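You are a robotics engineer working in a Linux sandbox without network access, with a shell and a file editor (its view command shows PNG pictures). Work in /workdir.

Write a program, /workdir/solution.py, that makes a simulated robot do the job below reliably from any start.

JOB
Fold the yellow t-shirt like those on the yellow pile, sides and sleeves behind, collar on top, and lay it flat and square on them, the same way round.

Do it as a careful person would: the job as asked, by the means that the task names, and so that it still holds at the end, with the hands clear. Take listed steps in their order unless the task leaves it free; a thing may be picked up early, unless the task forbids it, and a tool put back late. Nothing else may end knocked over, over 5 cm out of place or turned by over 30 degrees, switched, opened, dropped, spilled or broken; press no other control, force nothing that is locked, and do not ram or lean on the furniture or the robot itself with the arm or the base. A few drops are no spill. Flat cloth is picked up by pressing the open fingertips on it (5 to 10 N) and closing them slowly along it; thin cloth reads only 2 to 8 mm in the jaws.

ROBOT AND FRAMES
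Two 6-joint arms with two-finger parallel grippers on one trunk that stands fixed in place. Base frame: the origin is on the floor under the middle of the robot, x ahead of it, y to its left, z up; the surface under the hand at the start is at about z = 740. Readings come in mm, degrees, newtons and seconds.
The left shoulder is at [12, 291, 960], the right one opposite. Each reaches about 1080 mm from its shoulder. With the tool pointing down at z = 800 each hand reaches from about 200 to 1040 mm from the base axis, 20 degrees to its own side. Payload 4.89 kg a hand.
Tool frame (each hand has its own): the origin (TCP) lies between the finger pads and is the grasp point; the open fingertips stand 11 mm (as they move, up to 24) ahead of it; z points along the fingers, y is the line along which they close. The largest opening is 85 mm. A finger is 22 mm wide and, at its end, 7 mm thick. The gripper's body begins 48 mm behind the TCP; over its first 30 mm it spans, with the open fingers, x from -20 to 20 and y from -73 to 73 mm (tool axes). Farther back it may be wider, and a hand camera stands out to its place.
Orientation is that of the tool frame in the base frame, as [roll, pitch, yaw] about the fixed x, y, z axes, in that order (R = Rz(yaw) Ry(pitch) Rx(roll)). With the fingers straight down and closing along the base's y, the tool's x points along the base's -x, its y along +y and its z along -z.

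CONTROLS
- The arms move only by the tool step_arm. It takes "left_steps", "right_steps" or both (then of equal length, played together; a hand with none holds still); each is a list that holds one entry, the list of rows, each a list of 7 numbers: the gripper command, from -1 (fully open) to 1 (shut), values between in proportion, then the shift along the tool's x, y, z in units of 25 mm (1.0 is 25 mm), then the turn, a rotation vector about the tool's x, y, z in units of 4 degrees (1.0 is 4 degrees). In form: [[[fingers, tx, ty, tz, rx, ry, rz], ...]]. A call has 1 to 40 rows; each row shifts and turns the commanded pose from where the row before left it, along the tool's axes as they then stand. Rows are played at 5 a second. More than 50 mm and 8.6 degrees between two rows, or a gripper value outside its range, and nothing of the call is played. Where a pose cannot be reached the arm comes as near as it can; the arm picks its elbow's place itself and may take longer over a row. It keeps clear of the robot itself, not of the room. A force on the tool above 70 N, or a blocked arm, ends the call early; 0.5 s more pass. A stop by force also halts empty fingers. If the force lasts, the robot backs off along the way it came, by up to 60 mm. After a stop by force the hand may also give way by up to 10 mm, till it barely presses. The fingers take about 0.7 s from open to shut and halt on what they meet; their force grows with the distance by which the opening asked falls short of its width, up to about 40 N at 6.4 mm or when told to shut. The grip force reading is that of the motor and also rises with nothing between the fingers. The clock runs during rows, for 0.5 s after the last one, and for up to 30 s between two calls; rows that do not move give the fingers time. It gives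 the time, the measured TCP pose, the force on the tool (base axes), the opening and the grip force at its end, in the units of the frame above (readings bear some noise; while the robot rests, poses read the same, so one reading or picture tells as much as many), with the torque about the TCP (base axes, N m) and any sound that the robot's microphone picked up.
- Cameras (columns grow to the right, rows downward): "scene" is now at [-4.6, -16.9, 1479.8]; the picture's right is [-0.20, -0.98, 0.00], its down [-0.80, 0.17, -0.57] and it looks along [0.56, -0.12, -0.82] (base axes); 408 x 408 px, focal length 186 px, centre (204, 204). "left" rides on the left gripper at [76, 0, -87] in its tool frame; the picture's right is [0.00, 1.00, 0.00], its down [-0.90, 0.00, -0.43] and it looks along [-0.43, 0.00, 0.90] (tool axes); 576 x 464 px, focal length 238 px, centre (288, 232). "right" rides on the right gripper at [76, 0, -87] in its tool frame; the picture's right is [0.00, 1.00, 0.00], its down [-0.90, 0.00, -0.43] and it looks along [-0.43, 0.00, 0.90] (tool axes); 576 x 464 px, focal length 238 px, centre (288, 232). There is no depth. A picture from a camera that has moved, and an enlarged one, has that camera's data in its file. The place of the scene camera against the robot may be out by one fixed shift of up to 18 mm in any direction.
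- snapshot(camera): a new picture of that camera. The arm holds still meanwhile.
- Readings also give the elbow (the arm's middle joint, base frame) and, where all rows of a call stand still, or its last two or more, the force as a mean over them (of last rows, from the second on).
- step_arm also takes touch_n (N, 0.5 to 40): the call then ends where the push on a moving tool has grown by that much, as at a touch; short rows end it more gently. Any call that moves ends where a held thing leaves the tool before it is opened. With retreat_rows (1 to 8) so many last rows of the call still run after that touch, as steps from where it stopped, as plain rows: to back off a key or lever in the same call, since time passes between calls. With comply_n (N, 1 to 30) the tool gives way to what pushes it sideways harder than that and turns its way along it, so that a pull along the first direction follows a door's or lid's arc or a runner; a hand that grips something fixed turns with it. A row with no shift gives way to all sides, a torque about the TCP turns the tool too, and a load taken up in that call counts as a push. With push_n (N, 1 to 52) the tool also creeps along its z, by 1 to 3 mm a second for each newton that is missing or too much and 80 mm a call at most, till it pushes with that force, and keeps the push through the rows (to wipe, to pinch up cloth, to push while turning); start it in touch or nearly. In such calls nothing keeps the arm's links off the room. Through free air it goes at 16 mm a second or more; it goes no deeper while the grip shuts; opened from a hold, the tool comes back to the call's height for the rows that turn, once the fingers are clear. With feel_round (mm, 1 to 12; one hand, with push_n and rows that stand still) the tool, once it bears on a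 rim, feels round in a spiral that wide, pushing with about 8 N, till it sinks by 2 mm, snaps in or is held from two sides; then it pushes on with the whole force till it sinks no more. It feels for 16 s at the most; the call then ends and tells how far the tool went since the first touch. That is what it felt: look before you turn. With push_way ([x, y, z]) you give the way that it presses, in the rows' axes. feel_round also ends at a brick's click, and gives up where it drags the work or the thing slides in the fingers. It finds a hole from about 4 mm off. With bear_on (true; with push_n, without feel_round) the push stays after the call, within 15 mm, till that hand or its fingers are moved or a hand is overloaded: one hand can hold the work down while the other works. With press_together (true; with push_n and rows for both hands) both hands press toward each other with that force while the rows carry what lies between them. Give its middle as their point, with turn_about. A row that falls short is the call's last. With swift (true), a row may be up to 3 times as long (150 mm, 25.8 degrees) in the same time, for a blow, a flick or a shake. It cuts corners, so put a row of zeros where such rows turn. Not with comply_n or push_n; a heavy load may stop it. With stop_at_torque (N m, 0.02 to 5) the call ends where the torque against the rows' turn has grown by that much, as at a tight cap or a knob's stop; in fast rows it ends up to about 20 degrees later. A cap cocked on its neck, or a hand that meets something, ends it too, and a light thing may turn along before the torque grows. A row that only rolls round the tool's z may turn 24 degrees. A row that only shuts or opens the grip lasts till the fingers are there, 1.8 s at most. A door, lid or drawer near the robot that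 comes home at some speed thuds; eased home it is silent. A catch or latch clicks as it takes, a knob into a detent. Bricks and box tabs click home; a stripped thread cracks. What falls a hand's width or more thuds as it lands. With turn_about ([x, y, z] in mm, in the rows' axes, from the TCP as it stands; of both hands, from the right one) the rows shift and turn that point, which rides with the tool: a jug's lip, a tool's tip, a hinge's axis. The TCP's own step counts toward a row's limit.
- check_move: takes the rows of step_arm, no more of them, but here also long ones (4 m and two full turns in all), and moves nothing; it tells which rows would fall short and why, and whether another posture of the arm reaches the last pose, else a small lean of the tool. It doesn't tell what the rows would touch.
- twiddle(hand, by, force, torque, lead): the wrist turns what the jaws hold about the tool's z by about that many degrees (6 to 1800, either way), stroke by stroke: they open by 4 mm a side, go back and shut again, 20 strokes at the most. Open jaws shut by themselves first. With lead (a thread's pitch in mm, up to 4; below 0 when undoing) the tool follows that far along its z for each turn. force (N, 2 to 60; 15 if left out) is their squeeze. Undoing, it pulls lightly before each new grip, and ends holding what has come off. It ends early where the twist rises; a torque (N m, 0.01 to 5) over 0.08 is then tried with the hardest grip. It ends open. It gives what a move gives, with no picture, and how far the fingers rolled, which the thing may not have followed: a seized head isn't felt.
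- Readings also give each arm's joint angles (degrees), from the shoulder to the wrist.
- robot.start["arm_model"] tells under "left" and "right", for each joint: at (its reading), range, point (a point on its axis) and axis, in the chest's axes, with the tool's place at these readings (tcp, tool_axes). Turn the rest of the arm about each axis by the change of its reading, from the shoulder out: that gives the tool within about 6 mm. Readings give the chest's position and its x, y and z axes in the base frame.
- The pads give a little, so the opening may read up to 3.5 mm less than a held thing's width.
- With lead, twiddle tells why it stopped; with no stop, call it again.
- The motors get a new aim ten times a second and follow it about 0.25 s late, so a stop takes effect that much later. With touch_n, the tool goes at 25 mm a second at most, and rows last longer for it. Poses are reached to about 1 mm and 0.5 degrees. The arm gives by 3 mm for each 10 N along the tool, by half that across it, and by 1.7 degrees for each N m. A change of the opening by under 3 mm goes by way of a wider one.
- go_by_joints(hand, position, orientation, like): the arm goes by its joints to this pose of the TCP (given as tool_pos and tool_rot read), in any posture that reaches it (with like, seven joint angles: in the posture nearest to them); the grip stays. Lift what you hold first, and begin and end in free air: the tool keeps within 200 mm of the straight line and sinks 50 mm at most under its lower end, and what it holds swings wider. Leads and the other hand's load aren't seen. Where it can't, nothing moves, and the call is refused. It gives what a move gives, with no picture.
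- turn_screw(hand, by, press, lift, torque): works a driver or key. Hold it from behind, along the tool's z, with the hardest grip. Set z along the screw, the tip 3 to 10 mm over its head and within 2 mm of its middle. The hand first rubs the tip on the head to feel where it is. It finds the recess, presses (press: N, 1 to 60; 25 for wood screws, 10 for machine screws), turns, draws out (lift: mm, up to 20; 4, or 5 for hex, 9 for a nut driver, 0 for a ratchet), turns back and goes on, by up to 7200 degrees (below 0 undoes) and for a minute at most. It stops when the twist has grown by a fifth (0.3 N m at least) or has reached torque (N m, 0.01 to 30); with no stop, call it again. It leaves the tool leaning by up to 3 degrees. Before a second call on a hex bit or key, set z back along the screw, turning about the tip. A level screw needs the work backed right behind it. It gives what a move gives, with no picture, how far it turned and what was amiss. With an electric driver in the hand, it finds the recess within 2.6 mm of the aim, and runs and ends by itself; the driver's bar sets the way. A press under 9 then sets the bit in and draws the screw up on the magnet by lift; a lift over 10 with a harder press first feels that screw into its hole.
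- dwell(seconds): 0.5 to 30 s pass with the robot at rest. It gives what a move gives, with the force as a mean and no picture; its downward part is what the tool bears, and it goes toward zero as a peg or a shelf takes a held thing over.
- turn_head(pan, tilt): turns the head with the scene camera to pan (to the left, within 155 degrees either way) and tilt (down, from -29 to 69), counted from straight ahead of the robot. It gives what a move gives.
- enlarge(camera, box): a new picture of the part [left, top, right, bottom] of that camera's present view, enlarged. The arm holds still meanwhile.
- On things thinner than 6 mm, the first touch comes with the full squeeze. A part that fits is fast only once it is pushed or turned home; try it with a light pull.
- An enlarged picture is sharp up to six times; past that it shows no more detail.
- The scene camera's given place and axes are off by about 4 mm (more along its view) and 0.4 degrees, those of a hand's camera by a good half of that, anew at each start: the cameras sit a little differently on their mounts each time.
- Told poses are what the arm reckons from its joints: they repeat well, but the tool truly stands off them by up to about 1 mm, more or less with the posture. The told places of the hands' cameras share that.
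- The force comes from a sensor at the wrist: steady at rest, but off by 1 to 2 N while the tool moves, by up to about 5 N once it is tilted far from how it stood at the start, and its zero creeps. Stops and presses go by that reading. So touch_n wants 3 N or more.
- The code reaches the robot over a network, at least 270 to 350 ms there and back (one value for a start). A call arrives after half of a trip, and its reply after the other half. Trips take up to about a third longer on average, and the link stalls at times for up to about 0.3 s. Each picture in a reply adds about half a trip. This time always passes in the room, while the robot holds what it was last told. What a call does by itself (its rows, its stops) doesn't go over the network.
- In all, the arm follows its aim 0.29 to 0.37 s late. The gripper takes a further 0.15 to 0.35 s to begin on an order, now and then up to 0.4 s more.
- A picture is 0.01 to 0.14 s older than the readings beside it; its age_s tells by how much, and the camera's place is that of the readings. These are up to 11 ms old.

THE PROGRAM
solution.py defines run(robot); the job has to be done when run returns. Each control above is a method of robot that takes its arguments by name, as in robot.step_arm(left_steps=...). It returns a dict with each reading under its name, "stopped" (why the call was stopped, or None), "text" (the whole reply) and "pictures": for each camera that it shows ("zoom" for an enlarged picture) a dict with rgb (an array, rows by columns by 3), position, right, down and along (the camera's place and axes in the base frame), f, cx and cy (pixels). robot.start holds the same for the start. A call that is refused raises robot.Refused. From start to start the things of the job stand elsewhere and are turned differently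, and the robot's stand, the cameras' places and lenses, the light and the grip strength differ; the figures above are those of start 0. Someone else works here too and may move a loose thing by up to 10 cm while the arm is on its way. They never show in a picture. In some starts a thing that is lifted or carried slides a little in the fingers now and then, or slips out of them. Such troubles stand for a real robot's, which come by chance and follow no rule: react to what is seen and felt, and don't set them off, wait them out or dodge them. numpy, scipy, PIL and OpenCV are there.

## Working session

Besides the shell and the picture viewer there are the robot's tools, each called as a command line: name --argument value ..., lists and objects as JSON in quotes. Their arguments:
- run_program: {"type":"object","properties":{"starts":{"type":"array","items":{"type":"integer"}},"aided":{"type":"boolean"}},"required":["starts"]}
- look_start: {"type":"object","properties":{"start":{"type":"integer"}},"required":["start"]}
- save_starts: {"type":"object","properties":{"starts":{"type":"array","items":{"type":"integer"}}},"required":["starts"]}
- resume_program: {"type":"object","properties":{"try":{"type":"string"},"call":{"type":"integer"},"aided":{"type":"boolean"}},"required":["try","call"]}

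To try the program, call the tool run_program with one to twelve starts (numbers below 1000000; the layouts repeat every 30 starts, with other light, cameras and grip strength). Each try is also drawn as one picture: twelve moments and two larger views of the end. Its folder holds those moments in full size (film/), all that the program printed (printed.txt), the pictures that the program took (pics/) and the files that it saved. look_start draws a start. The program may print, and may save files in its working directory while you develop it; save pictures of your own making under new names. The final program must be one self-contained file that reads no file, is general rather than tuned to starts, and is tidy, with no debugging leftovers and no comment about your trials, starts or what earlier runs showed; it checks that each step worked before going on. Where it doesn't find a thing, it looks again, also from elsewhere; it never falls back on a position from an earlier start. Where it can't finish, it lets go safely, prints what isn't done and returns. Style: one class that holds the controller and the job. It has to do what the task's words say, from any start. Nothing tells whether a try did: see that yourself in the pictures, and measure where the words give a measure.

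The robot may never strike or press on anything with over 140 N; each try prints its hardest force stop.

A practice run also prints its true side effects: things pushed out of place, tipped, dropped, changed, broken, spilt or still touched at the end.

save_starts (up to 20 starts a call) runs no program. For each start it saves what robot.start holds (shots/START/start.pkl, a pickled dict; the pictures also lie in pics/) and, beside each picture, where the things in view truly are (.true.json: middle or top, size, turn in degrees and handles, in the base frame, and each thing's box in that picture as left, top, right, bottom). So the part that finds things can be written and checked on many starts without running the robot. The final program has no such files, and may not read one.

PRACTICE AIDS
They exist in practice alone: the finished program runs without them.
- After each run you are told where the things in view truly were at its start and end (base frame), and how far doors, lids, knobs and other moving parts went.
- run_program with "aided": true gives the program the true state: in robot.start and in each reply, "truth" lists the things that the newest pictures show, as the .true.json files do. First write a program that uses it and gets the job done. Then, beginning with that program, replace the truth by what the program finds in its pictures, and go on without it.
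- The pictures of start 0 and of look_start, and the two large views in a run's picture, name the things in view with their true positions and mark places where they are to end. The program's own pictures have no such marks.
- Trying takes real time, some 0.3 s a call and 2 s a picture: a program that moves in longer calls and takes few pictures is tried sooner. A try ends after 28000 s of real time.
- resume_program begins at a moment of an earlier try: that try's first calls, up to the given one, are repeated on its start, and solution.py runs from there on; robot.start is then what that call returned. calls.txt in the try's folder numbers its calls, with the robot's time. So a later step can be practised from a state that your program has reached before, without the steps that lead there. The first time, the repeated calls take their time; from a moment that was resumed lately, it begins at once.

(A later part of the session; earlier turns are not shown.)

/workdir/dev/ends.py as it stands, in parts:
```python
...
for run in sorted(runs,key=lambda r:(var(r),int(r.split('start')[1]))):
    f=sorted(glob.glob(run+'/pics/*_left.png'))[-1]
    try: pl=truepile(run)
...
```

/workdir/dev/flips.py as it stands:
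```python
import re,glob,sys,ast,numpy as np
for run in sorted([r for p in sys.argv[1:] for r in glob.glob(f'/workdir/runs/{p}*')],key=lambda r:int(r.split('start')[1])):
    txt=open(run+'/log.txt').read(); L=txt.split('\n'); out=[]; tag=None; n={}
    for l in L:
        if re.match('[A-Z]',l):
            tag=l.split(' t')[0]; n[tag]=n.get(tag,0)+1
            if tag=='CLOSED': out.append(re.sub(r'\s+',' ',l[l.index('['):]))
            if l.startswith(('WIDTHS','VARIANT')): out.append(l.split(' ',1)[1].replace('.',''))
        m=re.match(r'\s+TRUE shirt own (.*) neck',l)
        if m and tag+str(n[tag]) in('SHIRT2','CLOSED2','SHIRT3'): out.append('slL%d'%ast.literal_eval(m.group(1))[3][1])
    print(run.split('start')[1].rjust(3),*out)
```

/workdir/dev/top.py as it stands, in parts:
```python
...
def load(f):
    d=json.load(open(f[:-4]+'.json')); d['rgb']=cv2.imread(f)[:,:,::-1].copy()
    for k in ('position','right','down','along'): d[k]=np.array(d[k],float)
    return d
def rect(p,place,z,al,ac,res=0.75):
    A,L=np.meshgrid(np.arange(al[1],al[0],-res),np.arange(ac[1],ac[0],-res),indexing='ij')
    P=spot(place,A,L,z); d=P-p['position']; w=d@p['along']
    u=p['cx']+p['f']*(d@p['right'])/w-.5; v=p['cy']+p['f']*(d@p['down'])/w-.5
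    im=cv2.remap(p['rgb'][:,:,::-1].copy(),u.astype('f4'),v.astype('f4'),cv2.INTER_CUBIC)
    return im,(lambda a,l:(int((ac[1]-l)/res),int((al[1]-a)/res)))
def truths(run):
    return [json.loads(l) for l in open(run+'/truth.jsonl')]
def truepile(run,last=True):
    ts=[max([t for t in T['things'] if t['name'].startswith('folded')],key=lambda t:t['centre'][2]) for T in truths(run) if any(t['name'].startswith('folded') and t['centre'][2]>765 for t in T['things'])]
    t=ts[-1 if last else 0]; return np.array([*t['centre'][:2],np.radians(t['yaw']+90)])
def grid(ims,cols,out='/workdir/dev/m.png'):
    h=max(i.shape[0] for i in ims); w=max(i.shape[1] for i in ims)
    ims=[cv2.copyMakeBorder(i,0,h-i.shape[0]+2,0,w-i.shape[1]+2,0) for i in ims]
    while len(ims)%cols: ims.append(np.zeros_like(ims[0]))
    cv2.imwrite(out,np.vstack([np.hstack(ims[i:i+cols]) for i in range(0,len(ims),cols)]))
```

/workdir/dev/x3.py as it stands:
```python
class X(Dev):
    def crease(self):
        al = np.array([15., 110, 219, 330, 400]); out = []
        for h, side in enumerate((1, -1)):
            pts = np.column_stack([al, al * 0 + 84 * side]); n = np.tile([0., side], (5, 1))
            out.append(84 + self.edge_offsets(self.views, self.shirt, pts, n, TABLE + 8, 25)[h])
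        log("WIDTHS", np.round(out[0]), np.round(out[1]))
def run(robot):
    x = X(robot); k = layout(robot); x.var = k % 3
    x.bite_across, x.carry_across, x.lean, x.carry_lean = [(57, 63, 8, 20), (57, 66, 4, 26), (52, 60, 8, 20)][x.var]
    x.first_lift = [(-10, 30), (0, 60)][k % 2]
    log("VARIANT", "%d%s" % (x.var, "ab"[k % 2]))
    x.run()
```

run_program --starts '[25,27,28,29,47,50,52,53,30,32,36,42]' --aided true

```text
start 25: the program ran to its end; ended at 134 s after 67 calls; force stops 0; side effects: none; picture: runs/017_start25/film.png
truly, at the start (base frame, mm): yellow t-shirt middle [600.0, -201.0, 742.0], its own corners (two of the hem, then the upper outer ends) [[379.0, -21.0, 742.0], [359.0, -354.0, 742.0], [700.0, -460.0, 743.0], [730.0, 44.0, 743.0]], the middle of its top edge [803.0, -213.0, 742.0], 100% lying open; folded yellow t-shirt middle [649.0, 252.0, 771.0], turned -103.0 degrees; folded yellow t-shirt middle [659.0, 251.0, 750.0], turned -106.0 degrees; leaflet middle [982.0, 120.0, 873.0], turned -90.0 degrees; coffee flask middle [670.0, 428.0, 776.0], turned -90.0 degrees; grounds cup middle [757.0, 428.0, 774.0], turned -90.0 degrees; drip needle middle [580.0, 477.0, 792.0], turned 90.0 degrees
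truly, at the end (base frame, mm): yellow t-shirt middle [635.0, 257.0, 796.0], its own corners (two of the hem, then the upper outer ends) [[700.0, 257.0, 783.0], [710.0, 217.0, 785.0], [686.0, 286.0, 802.0], [679.0, 196.0, 800.0]], the middle of its top edge [746.0, 218.0, 783.0], 27% lying open; folded yellow t-shirt middle [649.0, 252.0, 771.0], turned -103.0 degrees; folded yellow t-shirt middle [659.0, 251.0, 750.0], turned -106.0 degrees; coffee flask middle [670.0, 428.0, 776.0], turned -90.0 degrees; grounds cup middle [757.0, 428.0, 774.0], turned -90.0 degrees; drip needle middle [580.0, 477.0, 792.0], turned 90.0 degrees; water tank middle [843.0, 428.0, 787.0], turned -90.0 degrees; leaflet middle [982.0, 120.0, 873.0], turned -90.0 degrees; drip needle middle [580.0, 533.0, 792.0], turned 90.0 degrees; mesh filter middle [747.0, 515.0, 770.0], turned 90.0 degrees; cork funnel middle [660.0, 515.0, 748.0], turned 90.0 degrees; tank lid middle [833.0, 515.0, 748.0], turned 90.0 degrees

start 27: the program ran to its end; ended at 134 s after 67 calls; force stops 0; side effects: none; picture: runs/017_start27/film.png
truly, at the start (base frame, mm): yellow t-shirt middle [531.0, -229.0, 742.0], its own corners (two of the hem, then the upper outer ends) [[302.0, -59.0, 742.0], [297.0, -392.0, 742.0], [640.0, -483.0, 743.0], [649.0, 22.0, 743.0]], the middle of its top edge [734.0, -232.0, 742.0], 100% lying open; folded yellow t-shirt middle [589.0, 243.0, 771.0], turned -98.0 degrees; folded yellow t-shirt middle [598.0, 239.0, 750.0], turned -101.0 degrees; leaflet middle [882.0, 120.0, 873.0], turned -90.0 degrees
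truly, at the end (base frame, mm): yellow t-shirt middle [580.0, 242.0, 797.0], its own corners (two of the hem, then the upper outer ends) [[634.0, 223.0, 783.0], [636.0, 218.0, 788.0], [638.0, 275.0, 801.0], [637.0, 188.0, 792.0]], the middle of its top edge [699.0, 220.0, 783.0], 27% lying open; folded yellow t-shirt middle [589.0, 243.0, 771.0], turned -98.0 degrees; folded yellow t-shirt middle [598.0, 239.0, 750.0], turned -101.0 degrees; grounds cup middle [657.0, 428.0, 774.0], turned -90.0 degrees; coffee flask middle [570.0, 428.0, 776.0], turned -90.0 degrees; water tank middle [743.0, 428.0, 787.0], turned -90.0 degrees; leaflet middle [882.0, 120.0, 873.0], turned -90.0 degrees; drip needle middle [480.0, 477.0, 792.0], turned 90.0 degrees; mesh filter middle [647.0, 515.0, 770.0], turned 90.0 degrees; drip needle middle [480.0, 533.0, 792.0], turned 90.0 degrees; cork funnel middle [560.0, 515.0, 748.0], turned 90.0 degrees; tank lid middle [733.0, 515.0, 748.0], turned 90.0 degrees

start 28: the program ran to its end; ended at 128 s after 67 calls; force stops 0; side effects: none; picture: runs/017_start28/film.png
truly, at the start (base frame, mm): yellow t-shirt middle [526.0, -184.0, 742.0], its own corners (two of the hem, then the upper outer ends) [[286.0, -31.0, 742.0], [304.0, -363.0, 742.0], [655.0, -430.0, 743.0], [627.0, 74.0, 743.0]], the middle of its top edge [729.0, -173.0, 742.0], 100% lying open; folded yellow t-shirt middle [569.0, 232.0, 771.0], turned -96.0 degrees; folded yellow t-shirt middle [579.0, 230.0, 750.0], turned -98.0 degrees; leaflet middle [882.0, 120.0, 873.0], turned -90.0 degrees
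truly, at the end (base frame, mm): yellow t-shirt middle [557.0, 241.0, 796.0], its own corners (two of the hem, then the upper outer ends) [[616.0, 235.0, 783.0], [639.0, 199.0, 786.0], [602.0, 275.0, 799.0], [591.0, 183.0, 792.0]], the middle of its top edge [675.0, 225.0, 786.0], 25% lying open; folded yellow t-shirt middle [569.0, 232.0, 771.0], turned -96.0 degrees; folded yellow t-shirt middle [579.0, 230.0, 750.0], turned -98.0 degrees; coffee flask middle [570.0, 428.0, 776.0], turned -90.0 degrees; grounds cup middle [657.0, 428.0, 774.0], turned -90.0 degrees; water tank middle [743.0, 428.0, 787.0], turned -90.0 degrees; leaflet middle [882.0, 120.0, 873.0], turned -90.0 degrees; drip needle middle [480.0, 477.0, 792.0], turned 90.0 degrees; mesh filter middle [647.0, 515.0, 770.0], turned 90.0 degrees; drip needle middle [480.0, 533.0, 792.0], turned 90.0 degrees; cork funnel middle [560.0, 515.0, 748.0], turned 90.0 degrees; tank lid middle [733.0, 515.0, 748.0], turned 90.0 degrees

start 29: the program ran to its end; ended at 141 s after 67 calls; force stops 0; side effects: none; picture: runs/017_start29/film.png
truly, at the start (base frame, mm): yellow t-shirt middle [527.0, -227.0, 742.0], its own corners (two of the hem, then the upper outer ends) [[288.0, -72.0, 742.0], [304.0, -405.0, 742.0], [654.0, -474.0, 743.0], [630.0, 30.0, 743.0]], the middle of its top edge [730.0, -218.0, 742.0], 100% lying open; leaflet middle [882.0, 120.0, 873.0], turned -90.0 degrees; folded yellow t-shirt middle [441.0, 269.0, 771.0], turned -100.0 degrees; folded yellow t-shirt middle [451.0, 266.0, 750.0], turned -103.0 degrees; grounds cup middle [657.0, 428.0, 774.0], turned -90.0 degrees; water tank middle [743.0, 428.0, 787.0], turned -90.0 degrees; coffee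 flask middle [570.0, 428.0, 776.0], turned -90.0 degrees
truly, at the end (base frame, mm): yellow t-shirt middle [436.0, 271.0, 795.0], its own corners (two of the hem, then the upper outer ends) [[505.0, 274.0, 785.0], [514.0, 230.0, 788.0], [486.0, 309.0, 800.0], [482.0, 213.0, 799.0]], the middle of its top edge [554.0, 240.0, 783.0], 28% lying open; folded yellow t-shirt middle [441.0, 269.0, 771.0], turned -100.0 degrees; folded yellow t-shirt middle [451.0, 266.0, 750.0], turned -103.0 degrees; drip needle middle [480.0, 477.0, 792.0], turned 90.0 degrees; coffee flask middle [570.0, 428.0, 776.0], turned -90.0 degrees; drip needle middle [480.0, 533.0, 792.0], turned 90.0 degrees; grounds cup middle [657.0, 428.0, 774.0], turned -90.0 degrees; cork funnel middle [560.0, 515.0, 748.0], turned 90.0 degrees; water tank middle [743.0, 428.0, 787.0], turned -90.0 degrees; mesh filter middle [647.0, 515.0, 770.0], turned 90.0 degrees

start 47: the program ran to its end; ended at 138 s after 67 calls; force stops 0; side effects: none; picture: runs/017_start47/film.png
truly, at the start (base frame, mm): yellow t-shirt middle [494.0, -220.0, 742.0], its own corners (two of the hem, then the upper outer ends) [[244.0, -84.0, 742.0], [285.0, -414.0, 742.0], [639.0, -456.0, 743.0], [576.0, 44.0, 742.0]], the middle of its top edge [695.0, -195.0, 742.0], 100% lying open; folded yellow t-shirt middle [576.0, 243.0, 771.0], turned -87.0 degrees; folded yellow t-shirt middle [587.0, 249.0, 750.0], turned -89.0 degrees; leaflet middle [882.0, 120.0, 873.0], turned -90.0 degrees
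truly, at the end (base frame, mm): yellow t-shirt middle [565.0, 243.0, 795.0], its own corners (two of the hem, then the upper outer ends) [[646.0, 251.0, 784.0], [638.0, 232.0, 792.0], [601.0, 298.0, 795.0], [613.0, 202.0, 797.0]], the middle of its top edge [678.0, 250.0, 785.0], 27% lying open; folded yellow t-shirt middle [576.0, 243.0, 771.0], turned -87.0 degrees; folded yellow t-shirt middle [587.0, 249.0, 750.0], turned -89.0 degrees; coffee flask middle [570.0, 428.0, 776.0], turned -90.0 degrees; grounds cup middle [657.0, 428.0, 774.0], turned -90.0 degrees; water tank middle [743.0, 428.0, 787.0], turned -90.0 degrees; leaflet middle [882.0, 120.0, 873.0], turned -90.0 degrees; drip needle middle [480.0, 477.0, 792.0], turned 90.0 degrees; mesh filter middle [647.0, 515.0, 770.0], turned 90.0 degrees; drip needle middle [480.0, 533.0, 792.0], turned 90.0 degrees; cork funnel middle [560.0, 515.0, 748.0], turned 90.0 degrees; tank lid middle [733.0, 515.0, 748.0], turned 90.0 degrees; leaflet middle [882.0, -330.0, 873.0], turned -90.0 degrees

start 50: the program ran to its end; ended at 128 s after 67 calls; force stops 0; side effects: none; picture: runs/017_start50/film.png
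truly, at the start (base frame, mm): yellow t-shirt middle [467.0, -198.0, 742.0], its own corners (two of the hem, then the upper outer ends) [[239.0, -27.0, 742.0], [232.0, -360.0, 742.0], [577.0, -453.0, 743.0], [587.0, 52.0, 743.0]], the middle of its top edge [670.0, -202.0, 742.0], 100% lying open; leaflet middle [882.0, 120.0, 873.0], turned -90.0 degrees; folded yellow t-shirt middle [553.0, 229.0, 771.0], turned -88.0 degrees; folded yellow t-shirt middle [563.0, 233.0, 750.0], turned -91.0 degrees; leaflet middle [882.0, -330.0, 873.0], turned -90.0 degrees
truly, at the end (base frame, mm): yellow t-shirt middle [543.0, 232.0, 796.0], its own corners (two of the hem, then the upper outer ends) [[605.0, 236.0, 784.0], [621.0, 210.0, 788.0], [581.0, 286.0, 798.0], [582.0, 216.0, 791.0]], the middle of its top edge [657.0, 236.0, 783.0], 26% lying open; folded yellow t-shirt middle [553.0, 229.0, 771.0], turned -88.0 degrees; folded yellow t-shirt middle [563.0, 233.0, 750.0], turned -91.0 degrees; coffee flask middle [570.0, 428.0, 776.0], turned -90.0 degrees; grounds cup middle [657.0, 428.0, 774.0], turned -90.0 degrees; water tank middle [743.0, 428.0, 787.0], turned -90.0 degrees; drip needle middle [480.0, 477.0, 792.0], turned 90.0 degrees; leaflet middle [882.0, 120.0, 873.0], turned -90.0 degrees; drip needle middle [480.0, 533.0, 792.0], turned 90.0 degrees; mesh filter middle [647.0, 515.0, 770.0], turned 90.0 degrees; cork funnel middle [560.0, 515.0, 748.0], turned 90.0 degrees; tank lid middle [733.0, 515.0, 748.0], turned 90.0 degrees

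start 52: the program ran to its end; ended at 139 s after 67 calls; force stops 0; side effects: none; picture: runs/017_start52/film.png
truly, at the start (base frame, mm): yellow t-shirt middle [545.0, -165.0, 742.0], its own corners (two of the hem, then the upper outer ends) [[313.0, 0.0, 742.0], [314.0, -333.0, 742.0], [661.0, -417.0, 743.0], [659.0, 88.0, 743.0]], the middle of its top edge [748.0, -164.0, 742.0], 100% lying open; folded yellow t-shirt middle [469.0, 213.0, 771.0], turned -76.0 degrees; leaflet middle [882.0, 120.0, 873.0], turned -90.0 degrees; folded yellow t-shirt middle [479.0, 225.0, 750.0], turned -79.0 degrees; coffee flask middle [570.0, 428.0, 776.0], turned -90.0 degrees; grounds cup middle [657.0, 428.0, 774.0], turned -90.0 degrees
truly, at the end (base frame, mm): yellow t-shirt middle [461.0, 210.0, 797.0], its own corners (two of the hem, then the upper outer ends) [[513.0, 231.0, 783.0], [545.0, 219.0, 788.0], [485.0, 261.0, 796.0], [495.0, 207.0, 802.0]], the middle of its top edge [571.0, 233.0, 783.0], 25% lying open; folded yellow t-shirt middle [469.0, 213.0, 771.0], turned -76.0 degrees; folded yellow t-shirt middle [479.0, 225.0, 750.0], turned -79.0 degrees; coffee flask middle [570.0, 428.0, 776.0], turned -90.0 degrees; drip needle middle [480.0, 477.0, 792.0], turned 90.0 degrees; grounds cup middle [657.0, 428.0, 774.0], turned -90.0 degrees; drip needle middle [480.0, 533.0, 792.0], turned 90.0 degrees; water tank middle [743.0, 428.0, 787.0], turned -90.0 degrees; cork funnel middle [560.0, 515.0, 748.0], turned 90.0 degrees; mesh filter middle [647.0, 515.0, 770.0], turned 90.0 degrees; leaflet middle [882.0, 120.0, 873.0], turned -90.0 degrees; leaflet middle [882.0, -330.0, 873.0], turned -90.0 degrees

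start 53: the program ran to its end; ended at 136 s after 67 calls; force stops 0; side effects: none; picture: runs/017_start53/film.png
truly, at the start (base frame, mm): yellow t-shirt middle [499.0, -225.0, 742.0], its own corners (two of the hem, then the upper outer ends) [[295.0, -26.0, 742.0], [245.0, -355.0, 742.0], [575.0, -491.0, 742.0], [650.0, 8.0, 743.0]], the middle of its top edge [700.0, -255.0, 742.0], 100% lying open; folded yellow t-shirt middle [498.0, 251.0, 771.0], turned -66.0 degrees; folded yellow t-shirt middle [506.0, 258.0, 750.0], turned -68.0 degrees; leaflet middle [882.0, 120.0, 873.0], turned -90.0 degrees
truly, at the end (base frame, mm): yellow t-shirt middle [483.0, 248.0, 796.0], its own corners (two of the hem, then the upper outer ends) [[542.0, 282.0, 785.0], [570.0, 266.0, 786.0], [495.0, 314.0, 796.0], [557.0, 255.0, 798.0]], the middle of its top edge [588.0, 293.0, 783.0], 27% lying open; folded yellow t-shirt middle [498.0, 251.0, 771.0], turned -66.0 degrees; folded yellow t-shirt middle [506.0, 258.0, 750.0], turned -68.0 degrees; coffee flask middle [570.0, 428.0, 776.0], turned -90.0 degrees; drip needle middle [480.0, 477.0, 792.0], turned 90.0 degrees; grounds cup middle [657.0, 428.0, 774.0], turned -90.0 degrees; drip needle middle [480.0, 533.0, 792.0], turned 90.0 degrees; water tank middle [743.0, 428.0, 787.0], turned -90.0 degrees; leaflet middle [882.0, -330.0, 873.0], turned -90.0 degrees; cork funnel middle [560.0, 515.0, 748.0], turned 90.0 degrees; mesh filter middle [647.0, 515.0, 770.0], turned 90.0 degrees; leaflet middle [882.0, 120.0, 873.0], turned -90.0 degrees; tank lid middle [733.0, 515.0, 748.0], turned 90.0 degrees

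start 30: the program ran to its end; ended at 128 s after 67 calls; force stops 0; side effects: none; picture: runs/017_start30/film.png
truly, at the start (base frame, mm): yellow t-shirt middle [506.0, -191.0, 742.0], its own corners (two of the hem, then the upper outer ends) [[261.0, -46.0, 742.0], [290.0, -377.0, 742.0], [643.0, -433.0, 743.0], [598.0, 70.0, 743.0]], the middle of its top edge [708.0, -174.0, 742.0], 100% lying open; folded yellow t-shirt middle [529.0, 237.0, 771.0], turned -79.0 degrees; folded yellow t-shirt middle [539.0, 249.0, 750.0], turned -82.0 degrees; leaflet middle [882.0, 120.0, 873.0], turned -90.0 degrees
truly, at the end (base frame, mm): yellow t-shirt middle [527.0, 238.0, 796.0], its own corners (two of the hem, then the upper outer ends) [[582.0, 257.0, 783.0], [589.0, 238.0, 785.0], [577.0, 305.0, 799.0], [590.0, 197.0, 798.0]], the middle of its top edge [645.0, 255.0, 780.0], 27% lying open; folded yellow t-shirt middle [529.0, 237.0, 771.0], turned -79.0 degrees; folded yellow t-shirt middle [539.0, 249.0, 750.0], turned -82.0 degrees; coffee flask middle [570.0, 428.0, 776.0], turned -90.0 degrees; grounds cup middle [657.0, 428.0, 774.0], turned -90.0 degrees; drip needle middle [480.0, 477.0, 792.0], turned 90.0 degrees; water tank middle [743.0, 428.0, 787.0], turned -90.0 degrees; drip needle middle [480.0, 533.0, 792.0], turned 90.0 degrees; leaflet middle [882.0, 120.0, 873.0], turned -90.0 degrees; cork funnel middle [560.0, 515.0, 748.0], turned 90.0 degrees; mesh filter middle [647.0, 515.0, 770.0], turned 90.0 degrees; leaflet middle [882.0, -330.0, 873.0], turned -90.0 degrees; tank lid middle [733.0, 515.0, 748.0], turned 90.0 degrees

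start 32: the program ran to its end; ended at 137 s after 67 calls; force stops 0; side effects: none; picture: runs/017_start32/film.png
truly, at the start (base frame, mm): yellow t-shirt middle [485.0, -310.0, 742.0], its own corners (two of the hem, then the upper outer ends) [[237.0, -169.0, 742.0], [273.0, -500.0, 742.0], [626.0, -549.0, 743.0], [572.0, -47.0, 743.0]], the middle of its top edge [687.0, -289.0, 742.0], 100% lying open; folded yellow t-shirt middle [487.0, 121.0, 771.0], turned -88.0 degrees; folded yellow t-shirt middle [497.0, 126.0, 750.0], turned -90.0 degrees; leaflet middle [882.0, 20.0, 873.0], turned -90.0 degrees
truly, at the end (base frame, mm): yellow t-shirt middle [481.0, 119.0, 796.0], its own corners (two of the hem, then the upper outer ends) [[550.0, 122.0, 789.0], [559.0, 112.0, 790.0], [517.0, 169.0, 795.0], [543.0, 75.0, 802.0]], the middle of its top edge [593.0, 124.0, 783.0], 27% lying open; folded yellow t-shirt middle [487.0, 121.0, 771.0], turned -88.0 degrees; folded yellow t-shirt middle [497.0, 126.0, 750.0], turned -90.0 degrees; coffee flask middle [570.0, 328.0, 776.0], turned -90.0 degrees; drip needle middle [480.0, 377.0, 792.0], turned 90.0 degrees; grounds cup middle [657.0, 328.0, 774.0], turned -90.0 degrees; water tank middle [743.0, 328.0, 787.0], turned -90.0 degrees; drip needle middle [480.0, 433.0, 792.0], turned 90.0 degrees; cork funnel middle [560.0, 415.0, 748.0], turned 90.0 degrees; leaflet middle [882.0, 20.0, 873.0], turned -90.0 degrees; mesh filter middle [647.0, 415.0, 770.0], turned 90.0 degrees

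start 36: the program ran to its end; ended at 134 s after 67 calls; force stops 0; side effects: none; picture: runs/017_start36/film.png
truly, at the start (base frame, mm): yellow t-shirt middle [519.0, -224.0, 742.0], its own corners (two of the hem, then the upper outer ends) [[295.0, -48.0, 742.0], [281.0, -380.0, 742.0], [623.0, -481.0, 743.0], [645.0, 23.0, 743.0]], the middle of its top edge [722.0, -233.0, 742.0], 100% lying open; folded yellow t-shirt middle [575.0, 257.0, 771.0], turned -100.0 degrees; folded yellow t-shirt middle [585.0, 255.0, 750.0], turned -103.0 degrees; leaflet middle [882.0, 120.0, 873.0], turned -90.0 degrees; leaflet middle [882.0, -330.0, 873.0], turned -90.0 degrees
truly, at the end (base frame, mm): yellow t-shirt middle [571.0, 260.0, 795.0], its own corners (two of the hem, then the upper outer ends) [[658.0, 245.0, 786.0], [637.0, 243.0, 783.0], [612.0, 295.0, 795.0], [616.0, 201.0, 797.0]], the middle of its top edge [679.0, 234.0, 783.0], 26% lying open; folded yellow t-shirt middle [575.0, 257.0, 771.0], turned -100.0 degrees; folded yellow t-shirt middle [585.0, 255.0, 750.0], turned -103.0 degrees; coffee flask middle [570.0, 428.0, 776.0], turned -90.0 degrees; grounds cup middle [657.0, 428.0, 774.0], turned -90.0 degrees; water tank middle [743.0, 428.0, 787.0], turned -90.0 degrees; drip needle middle [480.0, 477.0, 792.0], turned 90.0 degrees; leaflet middle [882.0, 120.0, 873.0], turned -90.0 degrees; mesh filter middle [647.0, 515.0, 770.0], turned 90.0 degrees; drip needle middle [480.0, 533.0, 792.0], turned 90.0 degrees; cork funnel middle [560.0, 515.0, 748.0], turned 90.0 degrees; tank lid middle [733.0, 515.0, 748.0], turned 90.0 degrees

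start 42: the program ran to its end; ended at 131 s after 67 calls; force stops 0; side effects: none; picture: runs/017_start42/film.png
truly, at the start (base frame, mm): yellow t-shirt middle [502.0, -225.0, 742.0], its own corners (two of the hem, then the upper outer ends) [[261.0, -73.0, 742.0], [281.0, -406.0, 742.0], [632.0, -470.0, 743.0], [601.0, 33.0, 743.0]], the middle of its top edge [705.0, -213.0, 742.0], 100% lying open; folded yellow t-shirt middle [580.0, 234.0, 771.0], turned -78.0 degrees; folded yellow t-shirt middle [591.0, 246.0, 750.0], turned -80.0 degrees; leaflet middle [882.0, 120.0, 873.0], turned -90.0 degrees
truly, at the end (base frame, mm): yellow t-shirt middle [563.0, 236.0, 797.0], its own corners (two of the hem, then the upper outer ends) [[633.0, 266.0, 787.0], [627.0, 224.0, 783.0], [586.0, 288.0, 796.0], [588.0, 228.0, 791.0]], the middle of its top edge [679.0, 253.0, 786.0], 26% lying open; folded yellow t-shirt middle [580.0, 234.0, 771.0], turned -78.0 degrees; folded yellow t-shirt middle [591.0, 246.0, 750.0], turned -80.0 degrees; coffee flask middle [570.0, 428.0, 776.0], turned -90.0 degrees; grounds cup middle [657.0, 428.0, 774.0], turned -90.0 degrees; water tank middle [743.0, 428.0, 787.0], turned -90.0 degrees; leaflet middle [882.0, 120.0, 873.0], turned -90.0 degrees; drip needle middle [480.0, 477.0, 792.0], turned 90.0 degrees; leaflet middle [882.0, -330.0, 873.0], turned -90.0 degrees; mesh filter middle [647.0, 515.0, 770.0], turned 90.0 degrees; drip needle middle [480.0, 533.0, 792.0], turned 90.0 degrees; cork funnel middle [560.0, 515.0, 748.0], turned 90.0 degrees; tank lid middle [733.0, 515.0, 748.0], turned 90.0 degrees
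```

```bash
cd /workdir/dev; python3 ends.py 017; python3 flips.py 017; grep STOP ../runs/017*/log.txt | grep -v "changed by as much" | cut -c1-250
```

```text
017_start30 v 0a along -107 125 across: fold (82, -88) mid (88, -91) shoulder (91, -96) top 34.0
017_start36 v 0a along -110 115 across: fold (86, -84) mid (89, -84) shoulder (95, -83) top 36.0
017_start42 v 0a along -125 113 across: fold (90, -87) mid (96, -84) shoulder (99, -83) top 41.0
017_start27 v 0b along -119 123 across: fold (84, -88) mid (87, -95) shoulder (96, -96) top 37.0
017_start28 v 1a along -113 118 across: fold (96, -81) mid (95, -82) shoulder (95, -81) top 35.0
017_start52 v 1a along -109 119 across: fold (83, -90) mid (82, -89) shoulder (85, -89) top 41.0
017_start25 v 1b along -125 115 across: fold (89, -88) mid (94, -91) shoulder (94, -91) top 37.0
017_start32 v 2a along -113 118 across: fold (81, -91) mid (87, -90) shoulder (93, -90) top 37.0
017_start50 v 2a along -115 114 across: fold (90, -82) mid (93, -84) shoulder (95, -84) top 37.0
017_start29 v 2b along -111 127 across: fold (88, -91) mid (95, -96) shoulder (97, -97) top 33.0
017_start47 v 2b along -114 117 across: fold (89, -88) mid (94, -90) shoulder (97, -89) top 35.0
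017_start53 v 2b along -121 115 across: fold (90, -90) mid (103, -87) shoulder (107, -86) top 35.0
 25 1b [4.1 3.6] slL-52 [3.6 3.6] slL-59 slL-66 [85 83 84 85 89] [83 83 83 81 82] [8. 8.]
 27 0b [4. 4.] slL-54 [4. 4.] slL-62 slL-66 [83 84 83 84 87] [82 83 82 81 81] [8.4 7.8]
 28 1a [3.9 3.6] slL-55 [3.3 3.6] slL-63 slL-59 [77 81 83 83 86] [77 79 80 81 73] [8.7 7.5]
 29 2b [3.6 3.6] slL-45 [3.6 3.6] slL-52 slL-57 [92 92 89 87 91] [85 86 87 84 82] [7.6 7.6]
 30 0a [3.2 3.6] slL-53 [3.6 3.6] slL-61 slL-64 [81 81 83 84 87] [80 81 82 80 80] [7.2 7.2]
 32 2a [4.4 4. ] slL-62 [4. 4.] slL-68 slL-67 [84 89 89 84 87] [82 85 86 82 79] [7.6 8.8]
 36 0a [4. 3.6] slL-59 [4. 4.] slL-65 slL-65 [93 93 91 87 88] [86 87 87 84 83] [7.6 8. ]
 42 0a [4. 4.] slL-52 [4. 4.] slL-58 slL-57 [85 86 88 88 92] [86 88 88 84 83] [8. 8.]
 47 2b [3.6 3.1] slL-37 [3.6 4. ] slL-44 slL-59 [86 89 90 90 92] [85 86 86 86 85] [7.1 8.4]
 50 2a [4. 3.6] slL-60 [4. 3.6] slL-66 slL-66 [80 83 85 86 87] [nan nan nan nan nan] [8.4 8. ]
 52 1a [4.6 4.2] slL-61 [3.4 3.4] slL-67 slL-62 [84 86 87 87 88] [83 84 86 83 82] [7.6 7.6]
 53 2b [3.8 3.5] slL-65 [3.5 3.5] slL-69 slL-61 [84 87 87 88 92] [84 87 89 87 85] [7.3 8. ]
```

View /workdir/dev/m.png

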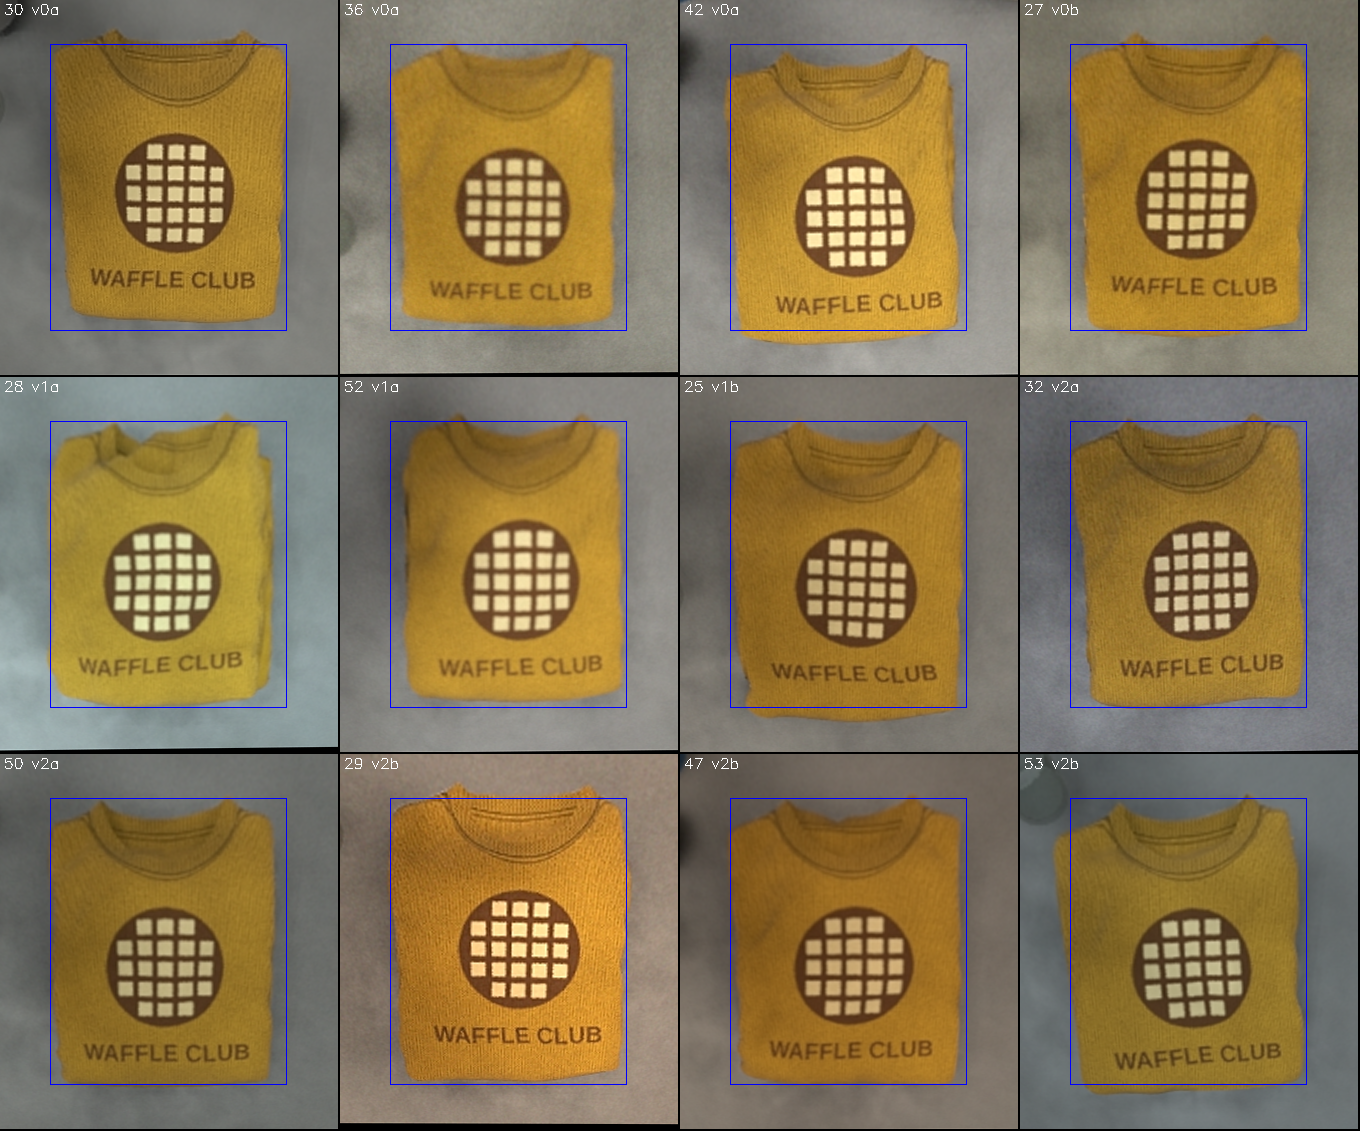

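```bash
cd /workdir
cd dev; cat > hmap.py <<'EOF'
from top import *
ims=[]
runs=[r for p in sys.argv[1:] for r in glob.glob(f'/workdir/runs/{p}*')]
for run in sorted(runs,key=lambda r:int(r.split('start')[1])):
    fs=sorted(glob.glob(run+'/pics/*_left.png'))[-2:]; pl=truepile(run)
    ps=[load(f) for f in fs]; zs=np.arange(765,835,1.); C=[]
    for z in zs:
        g=[cv2.cvtColor(rect(p,pl,z,(-130,130),(-110,110),1.0)[0],cv2.COLOR_BGR2GRAY).astype('f4') for p in ps]
        g=[cv2.GaussianBlur(x,(0,0),1.0)-cv2.GaussianBlur(x,(0,0),6) for x in g]; B=lambda x:cv2.GaussianBlur(x,(0,0),9)
        C.append(B(g[0]*g[1])/np.sqrt(B(g[0]**2)*B(g[1]**2)+1e-4))
    C=np.array(C); h=zs[C.argmax(0)]-782; ok=C.max(0)>0.45
    im=cv2.applyColorMap(np.clip(h*255/45,0,255).astype('u1'),cv2.COLORMAP_JET); im[~ok]=0
    T=[t for T in truths(run) for t in T['things'] if t['name']=='yellow t-shirt'][-1]
    cv2.putText(im,run.split('start')[1]+' top %d'%(T['top_z']-782),(3,14),0,.5,(255,255,255))
    for y in range(40,240,45):
        for x in range(40,200,45):
            if ok[y,x]: cv2.putText(im,'%d'%h[y,x],(x-8,y+4),0,.4,(0,0,0))
    ims.append(im)
grid(ims,6)
EOF
python3 hmap.py 017; grep -A2 "^RELEASED" ../runs/017*/log.txt | grep "TRUE shirt" | sed 's/.*start//; s/.log.*neck/ neck/' | cut -c1-150; grep -h "^CARRIED" ../runs/017*/log.txt | cut -c1-50 | tr '\n' ';'
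```

```text
25 neck [[100, -13, 1]] outline [[-100, -81, 28], [97, -91, 4], [96, 86, 4], [-104, 79, 10]] top 42.0 open 0.26
27 neck [[111, -4, 1]] outline [[-98, -81, 30], [108, -83, 6], [102, 94, 3], [-98, 79, 20]] top 41.0 open 0.26
28 neck [[103, 3, 4]] outline [[-94, -69, 29], [110, -66, 14], [100, 83, 7], [-93, 84, 32]] top 47.0 open 0.24
29 neck [[114, -9, 1]] outline [[-92, -82, 28], [126, -64, -7], [105, 91, 6], [-103, 76, 15]] top 40.0 open 0.27
30 neck [[115, -4, 0]] outline [[-95, 79, 25], [-98, -78, 28], [113, -84, 4], [107, 95, 5]] top 36.0 open 0.26
32 neck [[100, -1, 1]] outline [[-99, 80, 26], [-95, -83, 23], [110, -80, 4], [93, 96, 8]] top 38.0 open 0.25
36 neck [[105, -6, 1]] outline [[-102, -81, 14], [105, -83, 8], [95, 92, 5], [-95, 86, 13]] top 37.0 open 0.25
42 neck [[99, -2, 5]] outline [[-108, 83, 28], [-99, -87, 19], [101, -81, 6], [93, 91, 15]] top 44.0 open 0.25
47 neck [[99, 2, 3]] outline [[-102, 81, 22], [-105, -79, 24], [100, -87, 4], [95, 89, 12]] top 37.0 open 0.26
50 neck [[98, 5, 1]] outline [[-105, 80, 21], [-103, -79, 18], [105, -76, 8], [96, 92, 9]] top 40.0 open 0.25
52 neck [[99, -3, 1]] outline [[-94, 81, 22], [-96, -87, 15], [107, -81, 5], [103, 79, 9]] top 43.0 open 0.25
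53 neck [[99, 0, 1]] outline [[-105, 77, 37], [-103, -87, 18], [100, -80, 5], [90, 98, 4]] top 47.0 open 0.27
CARRIED t88.4 0 [8. 8.];CARRIED t86.4 0 [7.8 7.8];CARRIED t86.0 0 [8.1 7.5];CARRIED t95.6 0 [7.2 7.2];CARRIED t84.7 0 [7.2 6.8];CARRIED t89.9 0 [7.2 8.8];CARRIED t87.6 0 [7.2 8. ];CARRIED t85.8 0 [7.2 8. ];CARRIED t92.9 0 [7.1 8.4];CARRIED t82.1 0 [8.4 7.6];CARRIED t91.8 0 [7.2 7.2];CARRIED t89.7 0 [7.3 8. ];
```

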